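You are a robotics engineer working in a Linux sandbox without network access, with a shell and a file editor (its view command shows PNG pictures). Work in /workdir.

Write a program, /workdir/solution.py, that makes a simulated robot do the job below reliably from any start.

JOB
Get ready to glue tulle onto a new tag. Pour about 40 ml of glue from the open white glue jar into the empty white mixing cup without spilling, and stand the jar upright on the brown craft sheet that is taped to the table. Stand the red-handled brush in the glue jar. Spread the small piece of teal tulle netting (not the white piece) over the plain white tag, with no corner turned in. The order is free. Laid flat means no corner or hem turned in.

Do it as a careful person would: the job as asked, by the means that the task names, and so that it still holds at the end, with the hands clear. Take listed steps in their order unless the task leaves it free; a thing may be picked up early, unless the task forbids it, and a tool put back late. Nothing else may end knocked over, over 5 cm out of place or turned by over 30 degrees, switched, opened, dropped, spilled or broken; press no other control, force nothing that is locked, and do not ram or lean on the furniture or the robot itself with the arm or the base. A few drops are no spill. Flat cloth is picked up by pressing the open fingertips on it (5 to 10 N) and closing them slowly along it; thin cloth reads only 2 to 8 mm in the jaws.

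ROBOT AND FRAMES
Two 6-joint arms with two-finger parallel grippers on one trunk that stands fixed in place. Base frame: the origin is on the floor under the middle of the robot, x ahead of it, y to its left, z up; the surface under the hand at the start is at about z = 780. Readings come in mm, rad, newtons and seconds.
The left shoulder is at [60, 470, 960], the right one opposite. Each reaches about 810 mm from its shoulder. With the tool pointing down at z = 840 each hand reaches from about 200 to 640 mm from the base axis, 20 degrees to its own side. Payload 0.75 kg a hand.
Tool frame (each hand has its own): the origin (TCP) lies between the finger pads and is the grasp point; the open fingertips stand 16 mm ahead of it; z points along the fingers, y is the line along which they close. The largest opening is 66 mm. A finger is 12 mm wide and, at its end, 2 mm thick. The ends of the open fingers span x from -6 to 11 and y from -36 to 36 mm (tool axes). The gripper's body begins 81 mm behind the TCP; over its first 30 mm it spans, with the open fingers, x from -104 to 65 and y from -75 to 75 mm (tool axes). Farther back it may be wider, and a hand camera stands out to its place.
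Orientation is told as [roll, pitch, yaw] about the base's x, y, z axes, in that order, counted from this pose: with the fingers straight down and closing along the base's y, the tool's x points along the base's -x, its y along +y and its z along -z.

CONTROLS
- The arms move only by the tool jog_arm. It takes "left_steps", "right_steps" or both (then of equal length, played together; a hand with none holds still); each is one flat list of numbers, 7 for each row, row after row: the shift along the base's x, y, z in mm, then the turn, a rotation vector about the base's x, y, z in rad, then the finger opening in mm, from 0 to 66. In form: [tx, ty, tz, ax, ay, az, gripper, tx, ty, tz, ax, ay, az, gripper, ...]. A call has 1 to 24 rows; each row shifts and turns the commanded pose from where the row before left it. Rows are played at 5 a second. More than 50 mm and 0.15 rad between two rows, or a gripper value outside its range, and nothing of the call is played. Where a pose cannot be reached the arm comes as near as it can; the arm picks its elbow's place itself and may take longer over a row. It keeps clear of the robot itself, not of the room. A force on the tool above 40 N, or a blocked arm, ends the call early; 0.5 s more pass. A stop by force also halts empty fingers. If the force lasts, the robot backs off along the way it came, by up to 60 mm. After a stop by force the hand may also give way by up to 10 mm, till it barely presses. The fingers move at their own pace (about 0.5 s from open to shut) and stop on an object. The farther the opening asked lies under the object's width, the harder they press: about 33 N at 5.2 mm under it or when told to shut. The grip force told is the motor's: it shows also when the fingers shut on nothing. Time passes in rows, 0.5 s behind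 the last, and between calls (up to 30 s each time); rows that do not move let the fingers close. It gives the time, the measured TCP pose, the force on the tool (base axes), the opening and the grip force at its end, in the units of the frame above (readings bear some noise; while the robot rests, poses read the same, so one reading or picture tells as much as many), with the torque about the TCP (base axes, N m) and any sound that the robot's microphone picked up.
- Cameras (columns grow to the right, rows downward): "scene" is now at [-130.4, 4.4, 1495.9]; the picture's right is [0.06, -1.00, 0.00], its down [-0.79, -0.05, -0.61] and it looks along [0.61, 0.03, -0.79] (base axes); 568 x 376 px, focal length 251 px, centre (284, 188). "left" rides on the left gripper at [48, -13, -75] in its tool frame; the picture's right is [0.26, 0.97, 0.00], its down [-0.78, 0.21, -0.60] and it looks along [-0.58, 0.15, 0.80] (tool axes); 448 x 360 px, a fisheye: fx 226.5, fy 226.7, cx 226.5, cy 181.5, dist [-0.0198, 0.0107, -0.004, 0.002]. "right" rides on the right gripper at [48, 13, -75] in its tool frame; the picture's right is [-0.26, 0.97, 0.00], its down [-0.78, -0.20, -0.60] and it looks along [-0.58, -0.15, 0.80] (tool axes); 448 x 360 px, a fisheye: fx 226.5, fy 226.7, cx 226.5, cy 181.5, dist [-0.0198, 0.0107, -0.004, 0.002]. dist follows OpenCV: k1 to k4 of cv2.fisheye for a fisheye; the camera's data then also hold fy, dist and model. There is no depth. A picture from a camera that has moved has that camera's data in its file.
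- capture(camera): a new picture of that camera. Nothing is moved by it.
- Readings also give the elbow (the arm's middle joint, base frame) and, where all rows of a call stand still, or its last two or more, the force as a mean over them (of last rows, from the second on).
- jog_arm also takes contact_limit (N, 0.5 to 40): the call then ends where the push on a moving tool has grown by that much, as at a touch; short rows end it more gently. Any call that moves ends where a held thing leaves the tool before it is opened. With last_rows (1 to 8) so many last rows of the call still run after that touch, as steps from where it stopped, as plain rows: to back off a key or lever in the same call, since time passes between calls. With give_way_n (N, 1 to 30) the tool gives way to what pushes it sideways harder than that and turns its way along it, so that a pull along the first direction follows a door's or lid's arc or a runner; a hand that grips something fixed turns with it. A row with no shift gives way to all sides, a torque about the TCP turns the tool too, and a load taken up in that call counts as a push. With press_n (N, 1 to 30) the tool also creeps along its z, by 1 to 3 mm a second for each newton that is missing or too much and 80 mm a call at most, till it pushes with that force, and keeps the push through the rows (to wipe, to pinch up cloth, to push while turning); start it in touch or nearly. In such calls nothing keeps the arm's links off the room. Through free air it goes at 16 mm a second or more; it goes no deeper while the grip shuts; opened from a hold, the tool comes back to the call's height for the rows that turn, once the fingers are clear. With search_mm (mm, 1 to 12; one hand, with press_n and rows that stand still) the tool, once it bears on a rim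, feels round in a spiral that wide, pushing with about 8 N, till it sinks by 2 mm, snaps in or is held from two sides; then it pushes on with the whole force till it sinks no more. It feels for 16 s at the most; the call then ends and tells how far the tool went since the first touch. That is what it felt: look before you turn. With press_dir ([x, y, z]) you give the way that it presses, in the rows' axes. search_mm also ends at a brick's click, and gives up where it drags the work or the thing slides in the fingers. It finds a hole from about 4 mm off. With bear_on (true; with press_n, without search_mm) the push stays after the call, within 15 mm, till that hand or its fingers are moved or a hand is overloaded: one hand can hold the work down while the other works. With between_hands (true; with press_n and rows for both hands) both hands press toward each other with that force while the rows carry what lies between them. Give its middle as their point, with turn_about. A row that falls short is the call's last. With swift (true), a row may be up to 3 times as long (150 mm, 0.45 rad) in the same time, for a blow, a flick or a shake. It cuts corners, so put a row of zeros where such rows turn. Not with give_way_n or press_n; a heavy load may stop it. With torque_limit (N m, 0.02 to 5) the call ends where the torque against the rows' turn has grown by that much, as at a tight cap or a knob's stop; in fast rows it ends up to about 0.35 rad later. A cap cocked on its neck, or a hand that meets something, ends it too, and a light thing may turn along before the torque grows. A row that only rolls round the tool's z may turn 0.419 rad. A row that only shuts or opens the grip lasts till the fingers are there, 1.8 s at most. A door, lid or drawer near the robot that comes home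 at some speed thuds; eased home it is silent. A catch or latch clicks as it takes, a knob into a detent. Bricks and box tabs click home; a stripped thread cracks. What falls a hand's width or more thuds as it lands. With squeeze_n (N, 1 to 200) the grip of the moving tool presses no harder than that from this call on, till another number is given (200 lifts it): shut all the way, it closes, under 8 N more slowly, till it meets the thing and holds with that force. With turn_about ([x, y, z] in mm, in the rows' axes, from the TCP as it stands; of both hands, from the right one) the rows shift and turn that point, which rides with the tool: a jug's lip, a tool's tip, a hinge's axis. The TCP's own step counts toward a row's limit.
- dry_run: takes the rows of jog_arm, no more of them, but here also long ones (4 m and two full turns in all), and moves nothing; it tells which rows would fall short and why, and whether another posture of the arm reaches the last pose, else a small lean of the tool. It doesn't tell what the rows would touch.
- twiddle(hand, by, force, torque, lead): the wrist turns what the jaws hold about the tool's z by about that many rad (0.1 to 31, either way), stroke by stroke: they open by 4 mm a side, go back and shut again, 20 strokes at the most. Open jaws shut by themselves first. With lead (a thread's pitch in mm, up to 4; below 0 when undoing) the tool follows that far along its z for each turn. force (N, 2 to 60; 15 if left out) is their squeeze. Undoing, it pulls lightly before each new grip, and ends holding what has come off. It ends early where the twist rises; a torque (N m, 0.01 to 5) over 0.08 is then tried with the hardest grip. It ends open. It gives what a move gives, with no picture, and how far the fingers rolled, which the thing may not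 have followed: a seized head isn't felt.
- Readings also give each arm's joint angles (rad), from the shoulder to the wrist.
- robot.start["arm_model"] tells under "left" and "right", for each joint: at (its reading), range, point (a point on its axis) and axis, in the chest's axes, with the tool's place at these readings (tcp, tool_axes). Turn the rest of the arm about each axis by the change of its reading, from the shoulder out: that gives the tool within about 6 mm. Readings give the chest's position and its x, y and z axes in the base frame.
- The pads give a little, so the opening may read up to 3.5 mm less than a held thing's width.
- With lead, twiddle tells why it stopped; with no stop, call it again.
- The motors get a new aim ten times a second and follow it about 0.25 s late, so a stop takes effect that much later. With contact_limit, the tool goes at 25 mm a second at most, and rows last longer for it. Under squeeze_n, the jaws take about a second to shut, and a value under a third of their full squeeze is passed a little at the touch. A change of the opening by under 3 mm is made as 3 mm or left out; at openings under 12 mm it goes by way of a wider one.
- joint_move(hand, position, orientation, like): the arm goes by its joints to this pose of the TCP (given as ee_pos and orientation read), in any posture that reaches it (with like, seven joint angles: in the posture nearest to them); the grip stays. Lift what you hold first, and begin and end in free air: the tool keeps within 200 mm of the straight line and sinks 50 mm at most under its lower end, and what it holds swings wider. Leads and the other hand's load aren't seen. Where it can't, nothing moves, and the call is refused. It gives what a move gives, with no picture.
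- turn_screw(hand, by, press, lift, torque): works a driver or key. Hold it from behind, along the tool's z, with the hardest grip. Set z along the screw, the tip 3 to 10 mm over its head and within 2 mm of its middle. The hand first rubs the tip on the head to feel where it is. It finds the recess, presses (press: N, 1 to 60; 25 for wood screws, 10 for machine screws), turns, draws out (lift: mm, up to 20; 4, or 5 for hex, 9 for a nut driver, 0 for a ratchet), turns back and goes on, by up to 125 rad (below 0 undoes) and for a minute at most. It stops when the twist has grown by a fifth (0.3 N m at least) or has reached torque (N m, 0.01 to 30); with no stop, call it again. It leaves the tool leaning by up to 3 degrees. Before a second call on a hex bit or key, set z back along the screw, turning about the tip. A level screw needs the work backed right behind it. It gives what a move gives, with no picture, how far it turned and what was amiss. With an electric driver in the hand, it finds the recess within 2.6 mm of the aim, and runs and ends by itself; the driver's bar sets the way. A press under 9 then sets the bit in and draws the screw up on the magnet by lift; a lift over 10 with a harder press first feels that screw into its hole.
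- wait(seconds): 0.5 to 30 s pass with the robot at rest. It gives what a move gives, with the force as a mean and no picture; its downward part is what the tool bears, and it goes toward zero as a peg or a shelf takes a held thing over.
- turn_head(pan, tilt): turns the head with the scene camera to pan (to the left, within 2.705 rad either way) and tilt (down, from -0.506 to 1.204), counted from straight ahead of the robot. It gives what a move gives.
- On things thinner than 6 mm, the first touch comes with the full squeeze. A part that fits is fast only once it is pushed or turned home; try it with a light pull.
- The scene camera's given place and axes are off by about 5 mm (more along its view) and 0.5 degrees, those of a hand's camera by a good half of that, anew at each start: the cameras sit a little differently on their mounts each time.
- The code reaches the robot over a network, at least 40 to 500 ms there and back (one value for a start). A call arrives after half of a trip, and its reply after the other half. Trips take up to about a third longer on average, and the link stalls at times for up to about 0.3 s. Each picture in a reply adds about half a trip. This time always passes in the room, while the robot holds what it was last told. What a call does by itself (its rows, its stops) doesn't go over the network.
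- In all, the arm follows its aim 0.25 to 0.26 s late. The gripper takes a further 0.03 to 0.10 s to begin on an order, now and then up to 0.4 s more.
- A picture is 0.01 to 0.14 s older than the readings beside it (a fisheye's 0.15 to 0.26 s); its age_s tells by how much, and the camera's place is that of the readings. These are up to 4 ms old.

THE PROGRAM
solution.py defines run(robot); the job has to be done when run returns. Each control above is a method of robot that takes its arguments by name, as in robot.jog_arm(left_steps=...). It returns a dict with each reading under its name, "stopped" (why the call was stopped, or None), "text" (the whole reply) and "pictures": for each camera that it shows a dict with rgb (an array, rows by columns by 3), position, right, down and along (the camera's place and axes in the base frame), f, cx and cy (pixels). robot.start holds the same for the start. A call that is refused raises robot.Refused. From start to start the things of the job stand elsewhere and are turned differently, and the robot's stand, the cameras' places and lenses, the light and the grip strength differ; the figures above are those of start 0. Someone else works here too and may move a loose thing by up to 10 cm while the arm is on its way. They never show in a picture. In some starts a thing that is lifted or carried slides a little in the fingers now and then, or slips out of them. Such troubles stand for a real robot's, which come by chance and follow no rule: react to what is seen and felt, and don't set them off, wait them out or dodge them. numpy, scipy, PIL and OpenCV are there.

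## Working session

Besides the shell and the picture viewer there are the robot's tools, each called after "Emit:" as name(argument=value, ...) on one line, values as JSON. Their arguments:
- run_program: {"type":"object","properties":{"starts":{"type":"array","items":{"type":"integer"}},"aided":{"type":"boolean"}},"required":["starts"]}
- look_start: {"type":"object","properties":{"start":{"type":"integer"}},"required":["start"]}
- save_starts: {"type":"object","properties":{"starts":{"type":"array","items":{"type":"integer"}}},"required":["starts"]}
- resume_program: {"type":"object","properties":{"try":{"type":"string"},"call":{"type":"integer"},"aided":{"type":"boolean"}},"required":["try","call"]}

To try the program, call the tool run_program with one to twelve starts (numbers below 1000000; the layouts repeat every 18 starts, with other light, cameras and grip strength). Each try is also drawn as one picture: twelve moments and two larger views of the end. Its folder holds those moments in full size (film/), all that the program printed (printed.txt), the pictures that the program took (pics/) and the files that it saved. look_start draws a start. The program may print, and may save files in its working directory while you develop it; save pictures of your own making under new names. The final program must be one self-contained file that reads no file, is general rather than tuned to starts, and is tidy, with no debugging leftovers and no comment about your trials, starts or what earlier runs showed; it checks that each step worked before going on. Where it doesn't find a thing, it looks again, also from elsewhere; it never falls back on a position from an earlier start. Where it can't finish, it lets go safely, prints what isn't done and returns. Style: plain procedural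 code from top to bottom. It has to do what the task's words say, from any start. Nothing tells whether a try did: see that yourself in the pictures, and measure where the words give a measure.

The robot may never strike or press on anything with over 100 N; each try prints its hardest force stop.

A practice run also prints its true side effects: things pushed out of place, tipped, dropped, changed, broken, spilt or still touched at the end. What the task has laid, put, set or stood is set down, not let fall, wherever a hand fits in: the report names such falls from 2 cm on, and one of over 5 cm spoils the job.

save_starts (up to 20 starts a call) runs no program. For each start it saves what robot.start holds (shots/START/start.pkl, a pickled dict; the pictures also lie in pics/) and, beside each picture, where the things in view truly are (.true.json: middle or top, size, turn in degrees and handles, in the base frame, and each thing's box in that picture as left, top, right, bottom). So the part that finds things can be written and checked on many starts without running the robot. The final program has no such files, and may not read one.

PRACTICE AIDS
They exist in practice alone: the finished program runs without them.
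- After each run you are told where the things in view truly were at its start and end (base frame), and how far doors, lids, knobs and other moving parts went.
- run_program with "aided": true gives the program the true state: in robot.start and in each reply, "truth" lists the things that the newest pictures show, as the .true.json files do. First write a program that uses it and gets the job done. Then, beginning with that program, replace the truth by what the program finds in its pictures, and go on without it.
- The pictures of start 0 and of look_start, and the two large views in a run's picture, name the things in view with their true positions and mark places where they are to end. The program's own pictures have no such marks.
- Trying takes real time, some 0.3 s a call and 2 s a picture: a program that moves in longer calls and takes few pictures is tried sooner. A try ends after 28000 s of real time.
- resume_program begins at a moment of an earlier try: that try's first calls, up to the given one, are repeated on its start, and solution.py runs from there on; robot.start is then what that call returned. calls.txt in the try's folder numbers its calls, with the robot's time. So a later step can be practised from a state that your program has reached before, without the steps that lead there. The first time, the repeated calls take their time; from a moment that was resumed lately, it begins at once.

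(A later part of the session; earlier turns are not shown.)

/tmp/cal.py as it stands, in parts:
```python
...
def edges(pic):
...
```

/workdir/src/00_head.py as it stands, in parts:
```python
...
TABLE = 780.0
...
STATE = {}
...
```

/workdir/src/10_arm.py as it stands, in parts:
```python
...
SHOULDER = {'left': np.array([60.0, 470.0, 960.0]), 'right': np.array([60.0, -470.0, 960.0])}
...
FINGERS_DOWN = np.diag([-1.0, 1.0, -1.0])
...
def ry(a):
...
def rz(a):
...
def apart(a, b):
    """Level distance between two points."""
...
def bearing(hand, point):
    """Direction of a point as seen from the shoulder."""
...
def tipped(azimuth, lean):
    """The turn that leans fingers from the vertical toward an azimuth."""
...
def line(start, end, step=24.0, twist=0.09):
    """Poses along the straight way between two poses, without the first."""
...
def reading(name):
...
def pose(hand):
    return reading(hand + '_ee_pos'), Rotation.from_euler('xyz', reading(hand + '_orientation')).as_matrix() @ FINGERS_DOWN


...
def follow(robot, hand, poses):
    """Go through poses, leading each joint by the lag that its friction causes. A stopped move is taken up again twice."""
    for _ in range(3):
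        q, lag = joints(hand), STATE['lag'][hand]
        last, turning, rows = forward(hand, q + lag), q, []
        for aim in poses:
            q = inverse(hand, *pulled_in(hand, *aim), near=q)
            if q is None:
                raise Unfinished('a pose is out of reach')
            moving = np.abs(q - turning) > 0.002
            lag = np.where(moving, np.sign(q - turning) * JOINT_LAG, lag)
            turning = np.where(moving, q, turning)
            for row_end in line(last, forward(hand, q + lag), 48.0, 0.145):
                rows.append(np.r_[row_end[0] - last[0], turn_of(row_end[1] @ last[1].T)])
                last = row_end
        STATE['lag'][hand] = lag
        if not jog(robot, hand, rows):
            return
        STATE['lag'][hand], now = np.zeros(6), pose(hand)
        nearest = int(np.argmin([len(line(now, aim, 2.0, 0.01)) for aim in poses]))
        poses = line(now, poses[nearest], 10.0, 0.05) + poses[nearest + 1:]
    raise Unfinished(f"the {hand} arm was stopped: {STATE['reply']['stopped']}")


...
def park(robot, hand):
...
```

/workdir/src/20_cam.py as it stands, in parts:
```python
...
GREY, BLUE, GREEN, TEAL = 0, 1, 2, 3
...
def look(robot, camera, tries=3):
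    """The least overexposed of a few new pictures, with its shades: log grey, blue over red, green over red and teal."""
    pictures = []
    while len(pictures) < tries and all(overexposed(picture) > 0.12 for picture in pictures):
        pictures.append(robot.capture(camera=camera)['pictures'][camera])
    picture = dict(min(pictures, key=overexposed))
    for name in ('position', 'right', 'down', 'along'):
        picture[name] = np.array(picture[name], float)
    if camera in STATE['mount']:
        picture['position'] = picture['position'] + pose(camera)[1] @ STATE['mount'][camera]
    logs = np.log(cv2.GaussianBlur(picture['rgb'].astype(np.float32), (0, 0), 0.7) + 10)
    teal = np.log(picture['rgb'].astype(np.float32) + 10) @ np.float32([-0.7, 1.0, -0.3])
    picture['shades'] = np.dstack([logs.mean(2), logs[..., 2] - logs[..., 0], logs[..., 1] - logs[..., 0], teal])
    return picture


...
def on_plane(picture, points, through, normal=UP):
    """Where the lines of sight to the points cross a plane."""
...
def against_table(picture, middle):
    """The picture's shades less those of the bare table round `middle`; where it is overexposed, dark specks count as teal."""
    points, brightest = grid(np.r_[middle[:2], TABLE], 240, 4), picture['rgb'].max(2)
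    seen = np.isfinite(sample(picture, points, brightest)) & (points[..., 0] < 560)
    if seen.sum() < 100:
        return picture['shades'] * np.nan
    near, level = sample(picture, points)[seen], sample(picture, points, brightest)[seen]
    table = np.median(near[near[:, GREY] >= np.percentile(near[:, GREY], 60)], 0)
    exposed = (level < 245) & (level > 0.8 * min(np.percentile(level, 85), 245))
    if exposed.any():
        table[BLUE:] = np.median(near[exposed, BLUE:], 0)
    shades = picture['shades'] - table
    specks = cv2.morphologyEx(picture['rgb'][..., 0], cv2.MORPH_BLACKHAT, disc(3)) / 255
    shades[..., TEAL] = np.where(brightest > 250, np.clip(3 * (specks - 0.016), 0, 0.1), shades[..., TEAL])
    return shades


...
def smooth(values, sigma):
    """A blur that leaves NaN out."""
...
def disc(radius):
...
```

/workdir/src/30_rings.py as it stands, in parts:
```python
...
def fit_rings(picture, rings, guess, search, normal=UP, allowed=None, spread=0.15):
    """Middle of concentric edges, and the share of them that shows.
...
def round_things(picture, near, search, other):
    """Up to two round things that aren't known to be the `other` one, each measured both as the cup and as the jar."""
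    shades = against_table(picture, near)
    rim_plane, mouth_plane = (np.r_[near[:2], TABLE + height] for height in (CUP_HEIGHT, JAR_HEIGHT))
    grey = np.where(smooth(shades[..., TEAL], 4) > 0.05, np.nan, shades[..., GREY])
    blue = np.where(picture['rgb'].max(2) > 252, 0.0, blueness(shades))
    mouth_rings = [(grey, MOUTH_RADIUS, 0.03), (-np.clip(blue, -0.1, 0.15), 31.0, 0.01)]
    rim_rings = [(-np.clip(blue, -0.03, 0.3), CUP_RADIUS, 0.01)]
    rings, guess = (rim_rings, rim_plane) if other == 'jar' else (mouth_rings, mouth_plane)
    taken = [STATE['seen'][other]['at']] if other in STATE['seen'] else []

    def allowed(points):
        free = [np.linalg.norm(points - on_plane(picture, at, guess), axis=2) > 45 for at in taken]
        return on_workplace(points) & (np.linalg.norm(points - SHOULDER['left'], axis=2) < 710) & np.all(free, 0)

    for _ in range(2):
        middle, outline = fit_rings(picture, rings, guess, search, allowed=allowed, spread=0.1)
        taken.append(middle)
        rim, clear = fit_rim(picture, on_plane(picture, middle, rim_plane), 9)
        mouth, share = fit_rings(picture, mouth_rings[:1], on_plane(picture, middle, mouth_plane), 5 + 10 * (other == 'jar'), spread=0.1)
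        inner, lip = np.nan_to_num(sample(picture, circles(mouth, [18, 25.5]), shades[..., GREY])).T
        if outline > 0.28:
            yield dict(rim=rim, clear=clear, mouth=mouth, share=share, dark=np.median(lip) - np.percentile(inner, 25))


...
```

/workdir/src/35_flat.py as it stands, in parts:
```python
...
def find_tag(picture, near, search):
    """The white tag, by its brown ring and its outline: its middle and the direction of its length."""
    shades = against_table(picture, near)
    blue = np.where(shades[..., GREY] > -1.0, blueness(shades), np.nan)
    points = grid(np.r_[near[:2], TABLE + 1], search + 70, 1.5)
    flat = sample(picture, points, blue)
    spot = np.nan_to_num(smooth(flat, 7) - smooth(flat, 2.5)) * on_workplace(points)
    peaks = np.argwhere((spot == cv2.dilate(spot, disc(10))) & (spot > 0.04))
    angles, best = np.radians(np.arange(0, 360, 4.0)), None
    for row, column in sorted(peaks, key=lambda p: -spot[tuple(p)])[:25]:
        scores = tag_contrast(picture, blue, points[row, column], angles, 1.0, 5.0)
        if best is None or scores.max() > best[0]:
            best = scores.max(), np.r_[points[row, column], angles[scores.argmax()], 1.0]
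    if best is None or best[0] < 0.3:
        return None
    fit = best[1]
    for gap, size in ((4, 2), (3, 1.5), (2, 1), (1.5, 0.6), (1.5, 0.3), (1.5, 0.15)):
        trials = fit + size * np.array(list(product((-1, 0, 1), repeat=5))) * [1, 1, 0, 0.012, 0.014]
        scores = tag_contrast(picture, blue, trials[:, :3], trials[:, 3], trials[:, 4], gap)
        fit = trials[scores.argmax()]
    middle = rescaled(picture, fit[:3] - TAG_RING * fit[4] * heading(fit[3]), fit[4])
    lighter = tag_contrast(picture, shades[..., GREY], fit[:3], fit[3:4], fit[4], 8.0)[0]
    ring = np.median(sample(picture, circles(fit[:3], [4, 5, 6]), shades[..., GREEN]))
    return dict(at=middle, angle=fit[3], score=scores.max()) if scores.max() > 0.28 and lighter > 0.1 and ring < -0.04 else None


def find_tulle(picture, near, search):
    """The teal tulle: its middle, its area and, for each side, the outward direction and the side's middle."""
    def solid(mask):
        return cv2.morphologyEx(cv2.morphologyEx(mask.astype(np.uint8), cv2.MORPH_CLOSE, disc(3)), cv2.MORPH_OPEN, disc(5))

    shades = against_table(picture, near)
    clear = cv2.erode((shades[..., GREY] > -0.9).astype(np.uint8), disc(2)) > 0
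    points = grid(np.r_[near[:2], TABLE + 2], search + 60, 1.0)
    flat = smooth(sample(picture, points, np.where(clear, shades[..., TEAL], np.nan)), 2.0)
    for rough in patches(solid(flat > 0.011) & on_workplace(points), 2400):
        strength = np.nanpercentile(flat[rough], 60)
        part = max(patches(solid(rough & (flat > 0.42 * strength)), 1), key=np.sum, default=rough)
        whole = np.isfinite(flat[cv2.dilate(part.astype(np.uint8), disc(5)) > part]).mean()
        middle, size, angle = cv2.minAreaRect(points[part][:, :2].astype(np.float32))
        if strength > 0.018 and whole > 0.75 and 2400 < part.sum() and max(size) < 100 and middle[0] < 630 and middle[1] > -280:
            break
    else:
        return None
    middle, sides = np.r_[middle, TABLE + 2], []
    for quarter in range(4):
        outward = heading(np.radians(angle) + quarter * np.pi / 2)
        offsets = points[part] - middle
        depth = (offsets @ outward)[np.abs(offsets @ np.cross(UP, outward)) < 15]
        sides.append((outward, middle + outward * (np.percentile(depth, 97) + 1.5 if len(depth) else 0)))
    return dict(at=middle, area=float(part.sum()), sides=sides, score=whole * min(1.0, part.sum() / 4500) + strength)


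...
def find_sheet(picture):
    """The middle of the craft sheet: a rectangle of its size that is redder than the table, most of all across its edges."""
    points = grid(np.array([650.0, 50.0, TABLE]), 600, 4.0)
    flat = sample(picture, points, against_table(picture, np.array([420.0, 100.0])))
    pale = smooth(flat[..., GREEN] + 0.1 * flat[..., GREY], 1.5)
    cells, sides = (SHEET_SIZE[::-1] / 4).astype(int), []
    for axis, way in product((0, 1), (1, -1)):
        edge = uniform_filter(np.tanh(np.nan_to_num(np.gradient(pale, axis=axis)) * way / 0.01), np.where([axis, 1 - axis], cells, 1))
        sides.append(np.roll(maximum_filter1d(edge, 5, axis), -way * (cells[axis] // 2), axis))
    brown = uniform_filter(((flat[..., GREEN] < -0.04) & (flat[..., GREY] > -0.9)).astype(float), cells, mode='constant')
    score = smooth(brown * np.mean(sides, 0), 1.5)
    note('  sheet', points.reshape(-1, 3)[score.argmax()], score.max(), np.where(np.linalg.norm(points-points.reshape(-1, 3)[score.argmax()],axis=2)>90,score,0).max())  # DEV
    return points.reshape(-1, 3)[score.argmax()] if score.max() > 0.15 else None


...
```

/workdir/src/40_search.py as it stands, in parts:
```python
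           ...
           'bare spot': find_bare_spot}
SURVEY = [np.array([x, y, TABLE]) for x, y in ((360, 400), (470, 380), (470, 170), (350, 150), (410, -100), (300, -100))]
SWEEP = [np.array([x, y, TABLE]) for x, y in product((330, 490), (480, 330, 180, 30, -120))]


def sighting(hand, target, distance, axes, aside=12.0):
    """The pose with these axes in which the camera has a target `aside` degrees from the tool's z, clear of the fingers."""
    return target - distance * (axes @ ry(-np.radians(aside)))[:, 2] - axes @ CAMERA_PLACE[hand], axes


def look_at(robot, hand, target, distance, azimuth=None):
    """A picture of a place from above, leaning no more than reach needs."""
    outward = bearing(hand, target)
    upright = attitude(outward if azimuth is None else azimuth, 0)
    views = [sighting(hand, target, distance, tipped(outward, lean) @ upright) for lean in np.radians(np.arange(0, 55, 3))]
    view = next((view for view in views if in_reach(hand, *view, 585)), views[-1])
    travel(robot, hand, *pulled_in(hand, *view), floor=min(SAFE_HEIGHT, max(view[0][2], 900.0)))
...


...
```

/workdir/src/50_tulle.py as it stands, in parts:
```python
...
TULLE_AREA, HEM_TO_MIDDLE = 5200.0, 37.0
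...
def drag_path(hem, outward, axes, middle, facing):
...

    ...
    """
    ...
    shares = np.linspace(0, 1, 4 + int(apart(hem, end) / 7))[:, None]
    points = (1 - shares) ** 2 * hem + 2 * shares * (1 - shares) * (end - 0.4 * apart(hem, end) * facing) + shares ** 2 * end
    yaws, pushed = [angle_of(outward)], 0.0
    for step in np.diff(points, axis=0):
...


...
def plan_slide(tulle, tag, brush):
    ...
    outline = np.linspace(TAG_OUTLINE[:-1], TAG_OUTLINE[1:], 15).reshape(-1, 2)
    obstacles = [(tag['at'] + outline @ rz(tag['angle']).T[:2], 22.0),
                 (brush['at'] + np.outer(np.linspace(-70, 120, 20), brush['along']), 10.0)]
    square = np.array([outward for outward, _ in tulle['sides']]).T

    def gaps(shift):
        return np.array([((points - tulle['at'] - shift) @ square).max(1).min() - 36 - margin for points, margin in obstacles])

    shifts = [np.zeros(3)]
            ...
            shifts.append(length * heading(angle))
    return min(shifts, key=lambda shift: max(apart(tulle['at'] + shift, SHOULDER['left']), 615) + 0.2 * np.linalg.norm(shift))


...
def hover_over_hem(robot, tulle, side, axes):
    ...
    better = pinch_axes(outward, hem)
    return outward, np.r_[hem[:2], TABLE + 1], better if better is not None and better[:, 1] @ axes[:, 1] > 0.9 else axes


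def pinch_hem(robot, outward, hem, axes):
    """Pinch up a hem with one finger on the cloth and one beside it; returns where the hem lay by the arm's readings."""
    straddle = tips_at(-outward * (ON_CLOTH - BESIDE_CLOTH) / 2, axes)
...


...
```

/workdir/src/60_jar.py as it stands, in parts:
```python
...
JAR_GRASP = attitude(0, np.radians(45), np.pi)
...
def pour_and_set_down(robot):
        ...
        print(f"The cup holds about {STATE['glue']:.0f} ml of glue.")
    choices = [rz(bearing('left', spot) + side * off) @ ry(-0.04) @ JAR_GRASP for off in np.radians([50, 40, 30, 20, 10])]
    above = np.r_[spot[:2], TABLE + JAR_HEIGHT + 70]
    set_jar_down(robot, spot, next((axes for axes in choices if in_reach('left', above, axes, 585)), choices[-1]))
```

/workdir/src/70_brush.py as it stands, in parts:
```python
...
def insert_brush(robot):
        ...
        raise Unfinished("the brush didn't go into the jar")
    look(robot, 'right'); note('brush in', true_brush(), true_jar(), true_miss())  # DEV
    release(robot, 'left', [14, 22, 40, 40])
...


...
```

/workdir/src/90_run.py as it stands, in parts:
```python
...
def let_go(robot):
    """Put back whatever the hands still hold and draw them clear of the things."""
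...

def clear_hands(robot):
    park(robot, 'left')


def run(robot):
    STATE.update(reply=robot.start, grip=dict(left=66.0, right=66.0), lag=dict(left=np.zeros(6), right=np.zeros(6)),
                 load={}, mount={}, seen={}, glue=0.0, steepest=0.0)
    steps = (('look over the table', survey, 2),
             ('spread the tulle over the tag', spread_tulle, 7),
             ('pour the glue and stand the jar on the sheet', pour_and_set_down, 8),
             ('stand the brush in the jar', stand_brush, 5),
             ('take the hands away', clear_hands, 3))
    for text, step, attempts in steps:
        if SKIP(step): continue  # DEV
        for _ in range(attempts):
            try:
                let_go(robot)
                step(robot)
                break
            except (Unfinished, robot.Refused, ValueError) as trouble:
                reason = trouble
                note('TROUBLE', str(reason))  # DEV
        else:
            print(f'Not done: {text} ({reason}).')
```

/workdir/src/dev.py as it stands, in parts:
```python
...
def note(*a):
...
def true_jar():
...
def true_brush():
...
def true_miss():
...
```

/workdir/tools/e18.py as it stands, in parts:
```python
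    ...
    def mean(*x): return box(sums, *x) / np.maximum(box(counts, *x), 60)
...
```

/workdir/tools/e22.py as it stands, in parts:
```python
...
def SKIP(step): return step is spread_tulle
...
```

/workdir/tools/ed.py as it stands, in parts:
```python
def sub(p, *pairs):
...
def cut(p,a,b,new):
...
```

```bash
cd /workdir && cat > tools/moved.py <<'EOF'
import pickle,sys,glob,numpy as np
for d in sorted(sum([glob.glob(f'/workdir/runs/{r}_start*') for r in sys.argv[1:]],[])):
    try: L=pickle.load(open(d+'/log.pkl','rb'))
    except Exception as e: print(d,'nolog'); continue
    last={}; out=[]
    for i,e in enumerate(L):
        for t in e.get('truth') or []:
            if 'centre' not in t: continue
            if t['name']=='tulle piece' and max(np.ptp(np.array(t['own_corners'])[:, :2], axis=0)) > 112 and t['centre'][0] > 560: continue
            if t['name'] not in ('glue jar','mixing cup','white chipboard tag','tulle piece','glue brush'): continue
            c=np.array(t['centre'],float)
            if t['name'] in last and last[t['name']] is not None and np.linalg.norm((c-last[t['name']])[:2])>12:
                out.append(f"{t['name']} #{i} {e['tag'][:30]} {np.round(c-last[t['name']])}"); last[t['name']]=None
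            elif t['name'] not in last or last[t['name']] is not None: last[t['name']]=c
    print(d[-13:],' | '.join(out))
EOF
python3 tools/moved.py 025 026
```

```text
s/025_start36 glue brush #9 look_at<locate<drag_tulle [-16.   2.   0.] | tulle piece #9 look_at<locate<drag_tulle [-57.  -5.   0.] | glue jar #23 watch_cup<pour_glue<pour_and_s [-160.   -6.   45.]
s/025_start37 tulle piece #10 look_at<check_tulle<spread_tul [  5. 185.   2.] | glue jar #19 watch_cup<pour_glue<pour_and_s [-84. -77.  37.] | glue brush #42 watch_jar<insert_brush<stand_b [312. 219. 196.]
s/025_start38 tulle piece #9 look_at<locate<drag_tulle [-32.  15.   0.] | glue jar #21 watch_cup<pour_glue<pour_and_s [ 42. -35.  33.] | glue brush #44 watch_jar<insert_brush<stand_b [297. 190. 191.]
s/025_start39 tulle piece #9 look_at<locate<drag_tulle [-57.  91.   0.] | glue jar #21 watch_cup<pour_glue<pour_and_s [-136.   18.   43.]
s/025_start40 tulle piece #9 look_at<locate<drag_tulle [-47.  45.   0.] | glue jar #27 watch_cup<pour_glue<pour_and_s [-162.   -5.   47.] | glue brush #56 look_at<locate<locate_brush [ -4. -46.   0.]
s/025_start41 tulle piece #10 look_at<check_tulle<spread_tul [-149.   97.    1.] | glue jar #19 watch_cup<pour_glue<pour_and_s [-77.  58.  40.] | glue brush #42 watch_jar<insert_brush<stand_b [333. 203. 201.]
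s/025_start42 tulle piece #10 look_at<check_tulle<spread_tul [-61. 131.   2.] | glue jar #18 watch_cup<pour_glue<pour_and_s [-105.   19.   39.] | glue brush #41 watch_jar<insert_brush<stand_b [322. 199. 190.]
s/025_start47 tulle piece #9 look_at<locate<drag_tulle [-56.  94.   0.] | glue jar #28 watch_cup<pour_glue<pour_and_s [-137.  -94.   43.] | glue brush #54 look_at<locate<locate_brush [ -2. -27.   0.]
s/025_start48 tulle piece #9 look_at<locate<drag_tulle [-51.  94.   0.] | glue jar #22 watch_cup<pour_glue<pour_and_s [-49.  57.  44.] | glue brush #65 look_at<locate<locate_brush [  0. -13.   0.]
s/025_start53 tulle piece #10 look_at<check_tulle<spread_tul [-18. 133.   2.] | glue jar #19 watch_cup<pour_glue<pour_and_s [-105.   86.   41.] | glue brush #42 watch_jar<insert_brush<stand_b [316. 228. 184.]
s/026_start54 glue jar #14 watch_cup<pour_glue<pour_and_s [-160.   -6.   44.] | glue brush #34 watch_jar<insert_brush<stand_b [334. 192. 211.] | mixing cup #46 dumped [357.   6. 337.]
s/026_start57 glue jar #13 watch_cup<pour_glue<pour_and_s [-132.   20.   42.] | glue brush #36 watch_jar<insert_brush<stand_b [308. 194. 209.] | mixing cup #48 dumped [400.   0. 347.]
s/026_start58 glue jar #13 watch_cup<pour_glue<pour_and_s [-165.   -5.   45.] | glue brush #39 watch_jar<insert_brush<stand_b [304. 186. 192.] | mixing cup #51 dumped [338. -86. 345.]
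s/026_start61 glue jar #13 watch_cup<pour_glue<pour_and_s [-56.   8.  39.] | glue brush #36 watch_jar<insert_brush<stand_b [317. 206. 201.] | mixing cup #48 dumped [382.  80. 348.]
s/026_start62 glue jar #14 watch_cup<pour_glue<pour_and_s [-124.   68.   37.] | glue brush #37 watch_jar<insert_brush<stand_b [310. 200. 191.] | mixing cup #49 dumped [371.   7. 350.]
s/026_start63 glue jar #13 watch_cup<pour_glue<pour_and_s [-125.   53.   35.] | glue brush #33 watch_jar<insert_brush<stand_b [321. 194. 189.] | mixing cup #45 dumped [339. -39. 349.]
s/026_start64 glue jar #14 watch_cup<pour_glue<pour_and_s [-163.   15.   37.] | glue brush #37 watch_jar<insert_brush<stand_b [305. 206. 192.] | mixing cup #49 dumped [379. -18. 351.]
s/026_start65 glue jar #13 watch_cup<pour_glue<pour_and_s [-146. -102.   44.] | glue brush #36 watch_jar<insert_brush<stand_b [306. 189. 193.] | mixing cup #46 dumped [ 424. -163.  345.]
s/026_start66 glue jar #13 watch_cup<pour_glue<pour_and_s [-45.  57.  43.] | glue brush #33 watch_jar<insert_brush<stand_b [294. 181. 187.] | mixing cup #44 dumped [ 336. -112.  350.]
s/026_start67 glue jar #13 watch_cup<pour_glue<pour_and_s [-88. 119.  34.] | glue brush #39 watch_jar<insert_brush<stand_b [289. 179. 180.] | mixing cup #51 dumped [403.  18. 348.]
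s/026_start68 glue jar #13 watch_cup<pour_glue<pour_and_s [-40.  19.  45.] | glue brush #39 watch_jar<insert_brush<stand_b [323. 180. 188.] | mixing cup #51 dumped [ 272. -129.  345.]
s/026_start69 glue jar #13 watch_cup<pour_glue<pour_and_s [-70.  36.  36.] | glue brush #33 watch_jar<insert_brush<stand_b [309. 202. 203.] | mixing cup #43 dumped [412. 186. 349.]
```

```bash
cd /workdir && ls shots | head -30 | tr '\n' ' '; ls shots/0 shots/0/pics; cat > tools/moved0.py <<'EOF'
import pickle,sys,glob,json,numpy as np
NAMES=('glue jar','mixing cup','white chipboard tag','tulle piece','glue brush')
def good(t):
    if 'centre' not in t or t['name'] not in NAMES: return False
    return not(t['name']=='tulle piece' and max(np.ptp(np.array(t['own_corners'])[:, :2], axis=0)) > 112 and t['centre'][0] > 560)
for d in sorted(sum([glob.glob(f'/workdir/runs/{r}_start*') for r in sys.argv[1:]],[])):
    try: L=pickle.load(open(d+'/log.pkl','rb'))
    except Exception as e: print(d,'nolog'); continue
    s=int(d.split('start')[-1]); ref={}
    for f in glob.glob(f'/workdir/shots/{s%18}/pics/*.true.json'):
        j=json.load(open(f)); j=j if isinstance(j,list) else j.get('things',j)
        for t in j:
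            if good(t): ref[t['name']]=np.array(t['centre'],float)
    first={}
    for i,e in enumerate(L):
        for t in e.get('truth') or []:
            if good(t) and t['name'] not in first: first[t['name']]=np.array(t['centre'],float)
    print(d[-13:], {n[-5:]:np.round((first[n]-ref[n])[:2]).tolist() if n in ref else None for n in first})
EOF
python3 tools/moved0.py 025 026
```

```text
0 1 10 11 12 13 14 15 16 17 2 3 4 5 6 7 8 9 shots/0:
pics
start.pkl

shots/0/pics:
000_left.json
000_left.png
000_left.true.json
000_right.json
000_right.png
000_right.true.json
000_scene.json
000_scene.png
000_scene.true.json
s/025_start36 {'e jar': [0.0, 0.0], 'g cup': [0.0, 0.0], 'brush': [0.0, 0.0], 'piece': [0.0, 0.0], 'd tag': [0.0, 0.0]}
s/025_start37 {'e jar': [0.0, 0.0], 'g cup': [0.0, 0.0], 'brush': [0.0, 0.0], 'piece': [0.0, 0.0], 'd tag': [0.0, 0.0]}
s/025_start38 {'e jar': [0.0, 0.0], 'g cup': [0.0, 0.0], 'brush': [0.0, 0.0], 'piece': [0.0, 0.0], 'd tag': [0.0, 0.0]}
s/025_start39 {'e jar': [0.0, 0.0], 'g cup': [0.0, 0.0], 'brush': [0.0, 0.0], 'piece': [0.0, 0.0], 'd tag': [0.0, 0.0]}
s/025_start40 {'e jar': [0.0, 0.0], 'g cup': [0.0, 0.0], 'brush': [0.0, 0.0], 'piece': [0.0, 0.0], 'd tag': [0.0, 0.0]}
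s/025_start41 {'e jar': [0.0, 0.0], 'g cup': [0.0, 0.0], 'brush': [0.0, 0.0], 'piece': [0.0, 0.0], 'd tag': [0.0, 0.0]}
s/025_start42 {'e jar': [0.0, 0.0], 'g cup': [0.0, 0.0], 'brush': [0.0, 0.0], 'piece': [0.0, 0.0], 'd tag': [0.0, 0.0]}
s/025_start47 {'e jar': [0.0, 0.0], 'g cup': [0.0, 0.0], 'brush': [0.0, 0.0], 'piece': [0.0, 0.0], 'd tag': [0.0, 0.0]}
s/025_start48 {'e jar': [0.0, 0.0], 'g cup': [0.0, 0.0], 'brush': [0.0, 0.0], 'piece': [0.0, 0.0], 'd tag': [0.0, 0.0]}
s/025_start53 {'e jar': [0.0, 0.0], 'g cup': [0.0, 0.0], 'brush': [0.0, 0.0], 'piece': [0.0, 0.0], 'd tag': [0.0, 0.0]}
s/026_start54 {'e jar': [0.0, 0.0], 'g cup': [0.0, 0.0], 'brush': [0.0, 0.0], 'piece': [0.0, 0.0], 'd tag': [0.0, 0.0]}
s/026_start57 {'e jar': [0.0, 0.0], 'g cup': [0.0, 0.0], 'brush': [0.0, 0.0], 'piece': [0.0, 0.0], 'd tag': [0.0, 0.0]}
s/026_start58 {'e jar': [0.0, 0.0], 'g cup': [0.0, 0.0], 'brush': [0.0, 0.0], 'piece': [0.0, 0.0], 'd tag': [0.0, 0.0]}
s/026_start61 {'e jar': [0.0, 0.0], 'g cup': [0.0, 0.0], 'brush': [0.0, 0.0], 'piece': [0.0, 0.0], 'd tag': [0.0, 0.0]}
s/026_start62 {'e jar': [0.0, 0.0], 'g cup': [0.0, 0.0], 'brush': [0.0, 0.0], 'piece': [0.0, 0.0], 'd tag': [0.0, 0.0]}
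s/026_start63 {'e jar': [0.0, 0.0], 'g cup': [0.0, 0.0], 'brush': [0.0, 0.0], 'piece': [0.0, 0.0], 'd tag': [0.0, 0.0]}
s/026_start64 {'e jar': [0.0, 0.0], 'g cup': [0.0, 0.0], 'brush': [0.0, 0.0], 'piece': [0.0, 0.0], 'd tag': [0.0, 0.0]}
s/026_start65 {'e jar': [0.0, 0.0], 'g cup': [0.0, 0.0], 'brush': [0.0, 0.0], 'piece': [0.0, 0.0], 'd tag': [0.0, 0.0]}
s/026_start66 {'e jar': [0.0, 0.0], 'g cup': [0.0, 0.0], 'brush': [0.0, 0.0], 'piece': [0.0, 0.0], 'd tag': [0.0, 0.0]}
s/026_start67 {'e jar': [0.0, 0.0], 'g cup': [0.0, 0.0], 'brush': [0.0, 0.0], 'piece': [0.0, 0.0], 'd tag': [0.0, 0.0]}
s/026_start68 {'e jar': [0.0, 0.0], 'g cup': [0.0, 0.0], 'brush': [0.0, 0.0], 'piece': [0.0, 0.0], 'd tag': [0.0, 0.0]}
s/026_start69 {'e jar': [0.0, 0.0], 'g cup': [0.0, 0.0], 'brush': [0.0, 0.0], 'piece': [0.0, 0.0], 'd tag': [0.0, 0.0]}
```

```bash
cd /workdir && cat > /tmp/p2.py <<'EOF'
exec(open('/workdir/tools/ed.py').read())
sub('10_arm.py',
"""    return reading(hand + '_ee_pos'), Rotation.from_euler('xyz', reading(hand + '_orientation')).as_matrix() @ FINGERS_DOWN
""","""    turned = Rotation.from_euler('xyz', reading(hand + '_orientation')).as_matrix()
    return reading(hand + '_ee_pos'), turned @ FINGERS_DOWN
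""",
"Go through poses, leading each joint by the lag that its friction causes. A stopped move is taken up again twice.",
"Go through poses, leading each joint by the lag of its friction. A stopped move is taken up again twice.")
sub('20_cam.py',
"The least overexposed of a few new pictures, with its shades: log grey, blue over red, green over red and teal.",
"The least overexposed of a few new pictures, with its shades: log grey, blue and green over red, and teal.",
"The picture's shades less those of the bare table round `middle`; where it is overexposed, dark specks count as teal.",
"The picture's shades less those of the bare table round `middle`; dark specks in glare count as teal.")
sub('30_rings.py',
"""        mouth, share = fit_rings(picture, mouth_rings[:1], on_plane(picture, middle, mouth_plane), 5 + 10 * (other == 'jar'), spread=0.1)
""","""        mouth = on_plane(picture, middle, mouth_plane)
        mouth, share = fit_rings(picture, mouth_rings[:1], mouth, 15 if other == 'jar' else 5, spread=0.1)
""")
sub('35_flat.py',
"""    return dict(at=middle, angle=fit[3], score=scores.max()) if scores.max() > 0.28 and lighter > 0.1 and ring < -0.04 else None
""","""    if scores.max() > 0.28 and lighter > 0.1 and ring < -0.04:
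        return dict(at=middle, angle=fit[3], score=scores.max())
    return None
""",
"""        return cv2.morphologyEx(cv2.morphologyEx(mask.astype(np.uint8), cv2.MORPH_CLOSE, disc(3)), cv2.MORPH_OPEN, disc(5))
""","""        closed = cv2.morphologyEx(mask.astype(np.uint8), cv2.MORPH_CLOSE, disc(3))
        return cv2.morphologyEx(closed, cv2.MORPH_OPEN, disc(5))
""",
"""        if strength > 0.018 and whole > 0.75 and 2400 < part.sum() and max(size) < 100 and middle[0] < 630 and middle[1] > -280:
""","""        small_piece = part.sum() > 2400 and max(size) < 100
        if strength > 0.018 and whole > 0.75 and small_piece and middle[0] < 630 and middle[1] > -280:
""",
"The middle of the craft sheet: a rectangle of its size that is redder than the table, most of all across its edges.",
"The middle of the craft sheet: a rectangle of its size that is redder than the table round it.",
"""        edge = uniform_filter(np.tanh(np.nan_to_num(np.gradient(pale, axis=axis)) * way / 0.01), np.where([axis, 1 - axis], cells, 1))
""","""        step = np.tanh(np.nan_to_num(np.gradient(pale, axis=axis)) * way / 0.01)
        edge = uniform_filter(step, np.where([axis, 1 - axis], cells, 1))
""",
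"""    brown = uniform_filter(((flat[..., GREEN] < -0.04) & (flat[..., GREY] > -0.9)).astype(float), cells, mode='constant')
    score = smooth(brown * np.mean(sides, 0), 1.5)
""","""    brown = (flat[..., GREEN] < -0.04) & (flat[..., GREY] > -0.9)
    score = smooth(uniform_filter(brown.astype(float), cells, mode='constant') * np.mean(sides, 0), 1.5)
""")
sub('40_search.py',
"""SURVEY = [np.array([x, y, TABLE]) for x, y in ((360, 400), (470, 380), (470, 170), (350, 150), (410, -100), (300, -100))]
""","""SURVEY = [np.array([x, y, TABLE])
          for x, y in ((360, 400), (470, 380), (470, 170), (350, 150), (410, -100), (300, -100))]
""",
"The pose with these axes in which the camera has a target `aside` degrees from the tool's z, clear of the fingers.",
"The pose with these axes in which the camera sees a target `aside` degrees off the fingers' line.",
"""    views = [sighting(hand, target, distance, tipped(outward, lean) @ upright) for lean in np.radians(np.arange(0, 55, 3))]
""","""    leans = np.radians(np.arange(0, 55, 3))
    views = [sighting(hand, target, distance, tipped(outward, lean) @ upright) for lean in leans]
""")
sub('50_tulle.py',
"""    points = (1 - shares) ** 2 * hem + 2 * shares * (1 - shares) * (end - 0.4 * apart(hem, end) * facing) + shares ** 2 * end
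""","""    bend = end - 0.4 * apart(hem, end) * facing
    points = (1 - shares) ** 2 * hem + 2 * shares * (1 - shares) * bend + shares ** 2 * end
""",
"""        return np.array([((points - tulle['at'] - shift) @ square).max(1).min() - 36 - margin for points, margin in obstacles])
""","""        return np.array([((points - tulle['at'] - shift) @ square).max(1).min() - HEM_TO_MIDDLE - margin
                         for points, margin in obstacles])

    def effort(shift):
        return max(apart(tulle['at'] + shift, SHOULDER['left']), 615) + 0.2 * np.linalg.norm(shift)
""",
"""    return min(shifts, key=lambda shift: max(apart(tulle['at'] + shift, SHOULDER['left']), 615) + 0.2 * np.linalg.norm(shift))
""","""    return min(shifts, key=effort)
""",
"""    return outward, np.r_[hem[:2], TABLE + 1], better if better is not None and better[:, 1] @ axes[:, 1] > 0.9 else axes
""","""    if better is not None and better[:, 1] @ axes[:, 1] > 0.9:
        axes = better
    return outward, np.r_[hem[:2], TABLE + 1], axes
""",
"Pinch up a hem with one finger on the cloth and one beside it; returns where the hem lay by the arm's readings.",
"Pinch up a hem with one finger on the cloth and one beside it; returns where the hand found the hem.",
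"(tag['at'] + outline @ rz(tag['angle']).T[:2], 22.0)", "(tag['at'] + outline @ rz(tag['angle']).T[:2], 21.0)",
"brush['along']), 10.0)]", "brush['along']), 9.0)]")
sub('60_jar.py',
"""    choices = [rz(bearing('left', spot) + side * off) @ ry(-0.04) @ JAR_GRASP for off in np.radians([50, 40, 30, 20, 10])]
""","""    azimuths = bearing('left', spot) + side * np.radians([50, 40, 30, 20, 10])
    choices = [rz(azimuth) @ ry(-0.04) @ JAR_GRASP for azimuth in azimuths]
""")
sub('70_brush.py',
"""    look(robot, 'right'); note('brush in', true_brush(), true_jar(), true_miss())  # DEV""",
"""    look(robot, 'right'); note('brush in', true_brush(), true_jar(), true_miss())  # DEV""")
cut('90_run.py', 'def clear_hands', None, '''def clear_hands(robot):
    park(robot, 'left')


def carry_out(robot, step, attempts, text):
    """Do a step of the job. Where it goes wrong, let go and begin it again with a new look at the things."""
    if SKIP(step): return  # DEV
    for _ in range(attempts):
        try:
            let_go(robot)
            step(robot)
            return
        except (Unfinished, robot.Refused, ValueError) as trouble:
            reason = trouble
            note('TROUBLE', repr(reason))  # DEV
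    print(f'Not done: {text} ({reason}).')


def run(robot):
    STATE.clear()
    STATE.update(reply=robot.start, grip=dict(left=66.0, right=66.0), lag=dict(left=np.zeros(6), right=np.zeros(6)),
                 load={}, mount={}, seen={}, glue=0.0, steepest=0.0)
    carry_out(robot, survey, 2, 'look over the table')
    carry_out(robot, spread_tulle, 7, 'spread the tulle over the tag')
    carry_out(robot, pour_and_set_down, 8, 'pour the glue and stand the jar on the sheet')
    carry_out(robot, stand_brush, 5, 'stand the brush in the jar')
    carry_out(robot, clear_hands, 3, 'take the hands away')
''')
EOF
python3 /tmp/p2.py && ./build.sh final && python3 tools/undefined.py && ./build.sh
```

```text
undefined set()
unused {'run'}
long lines 0
```

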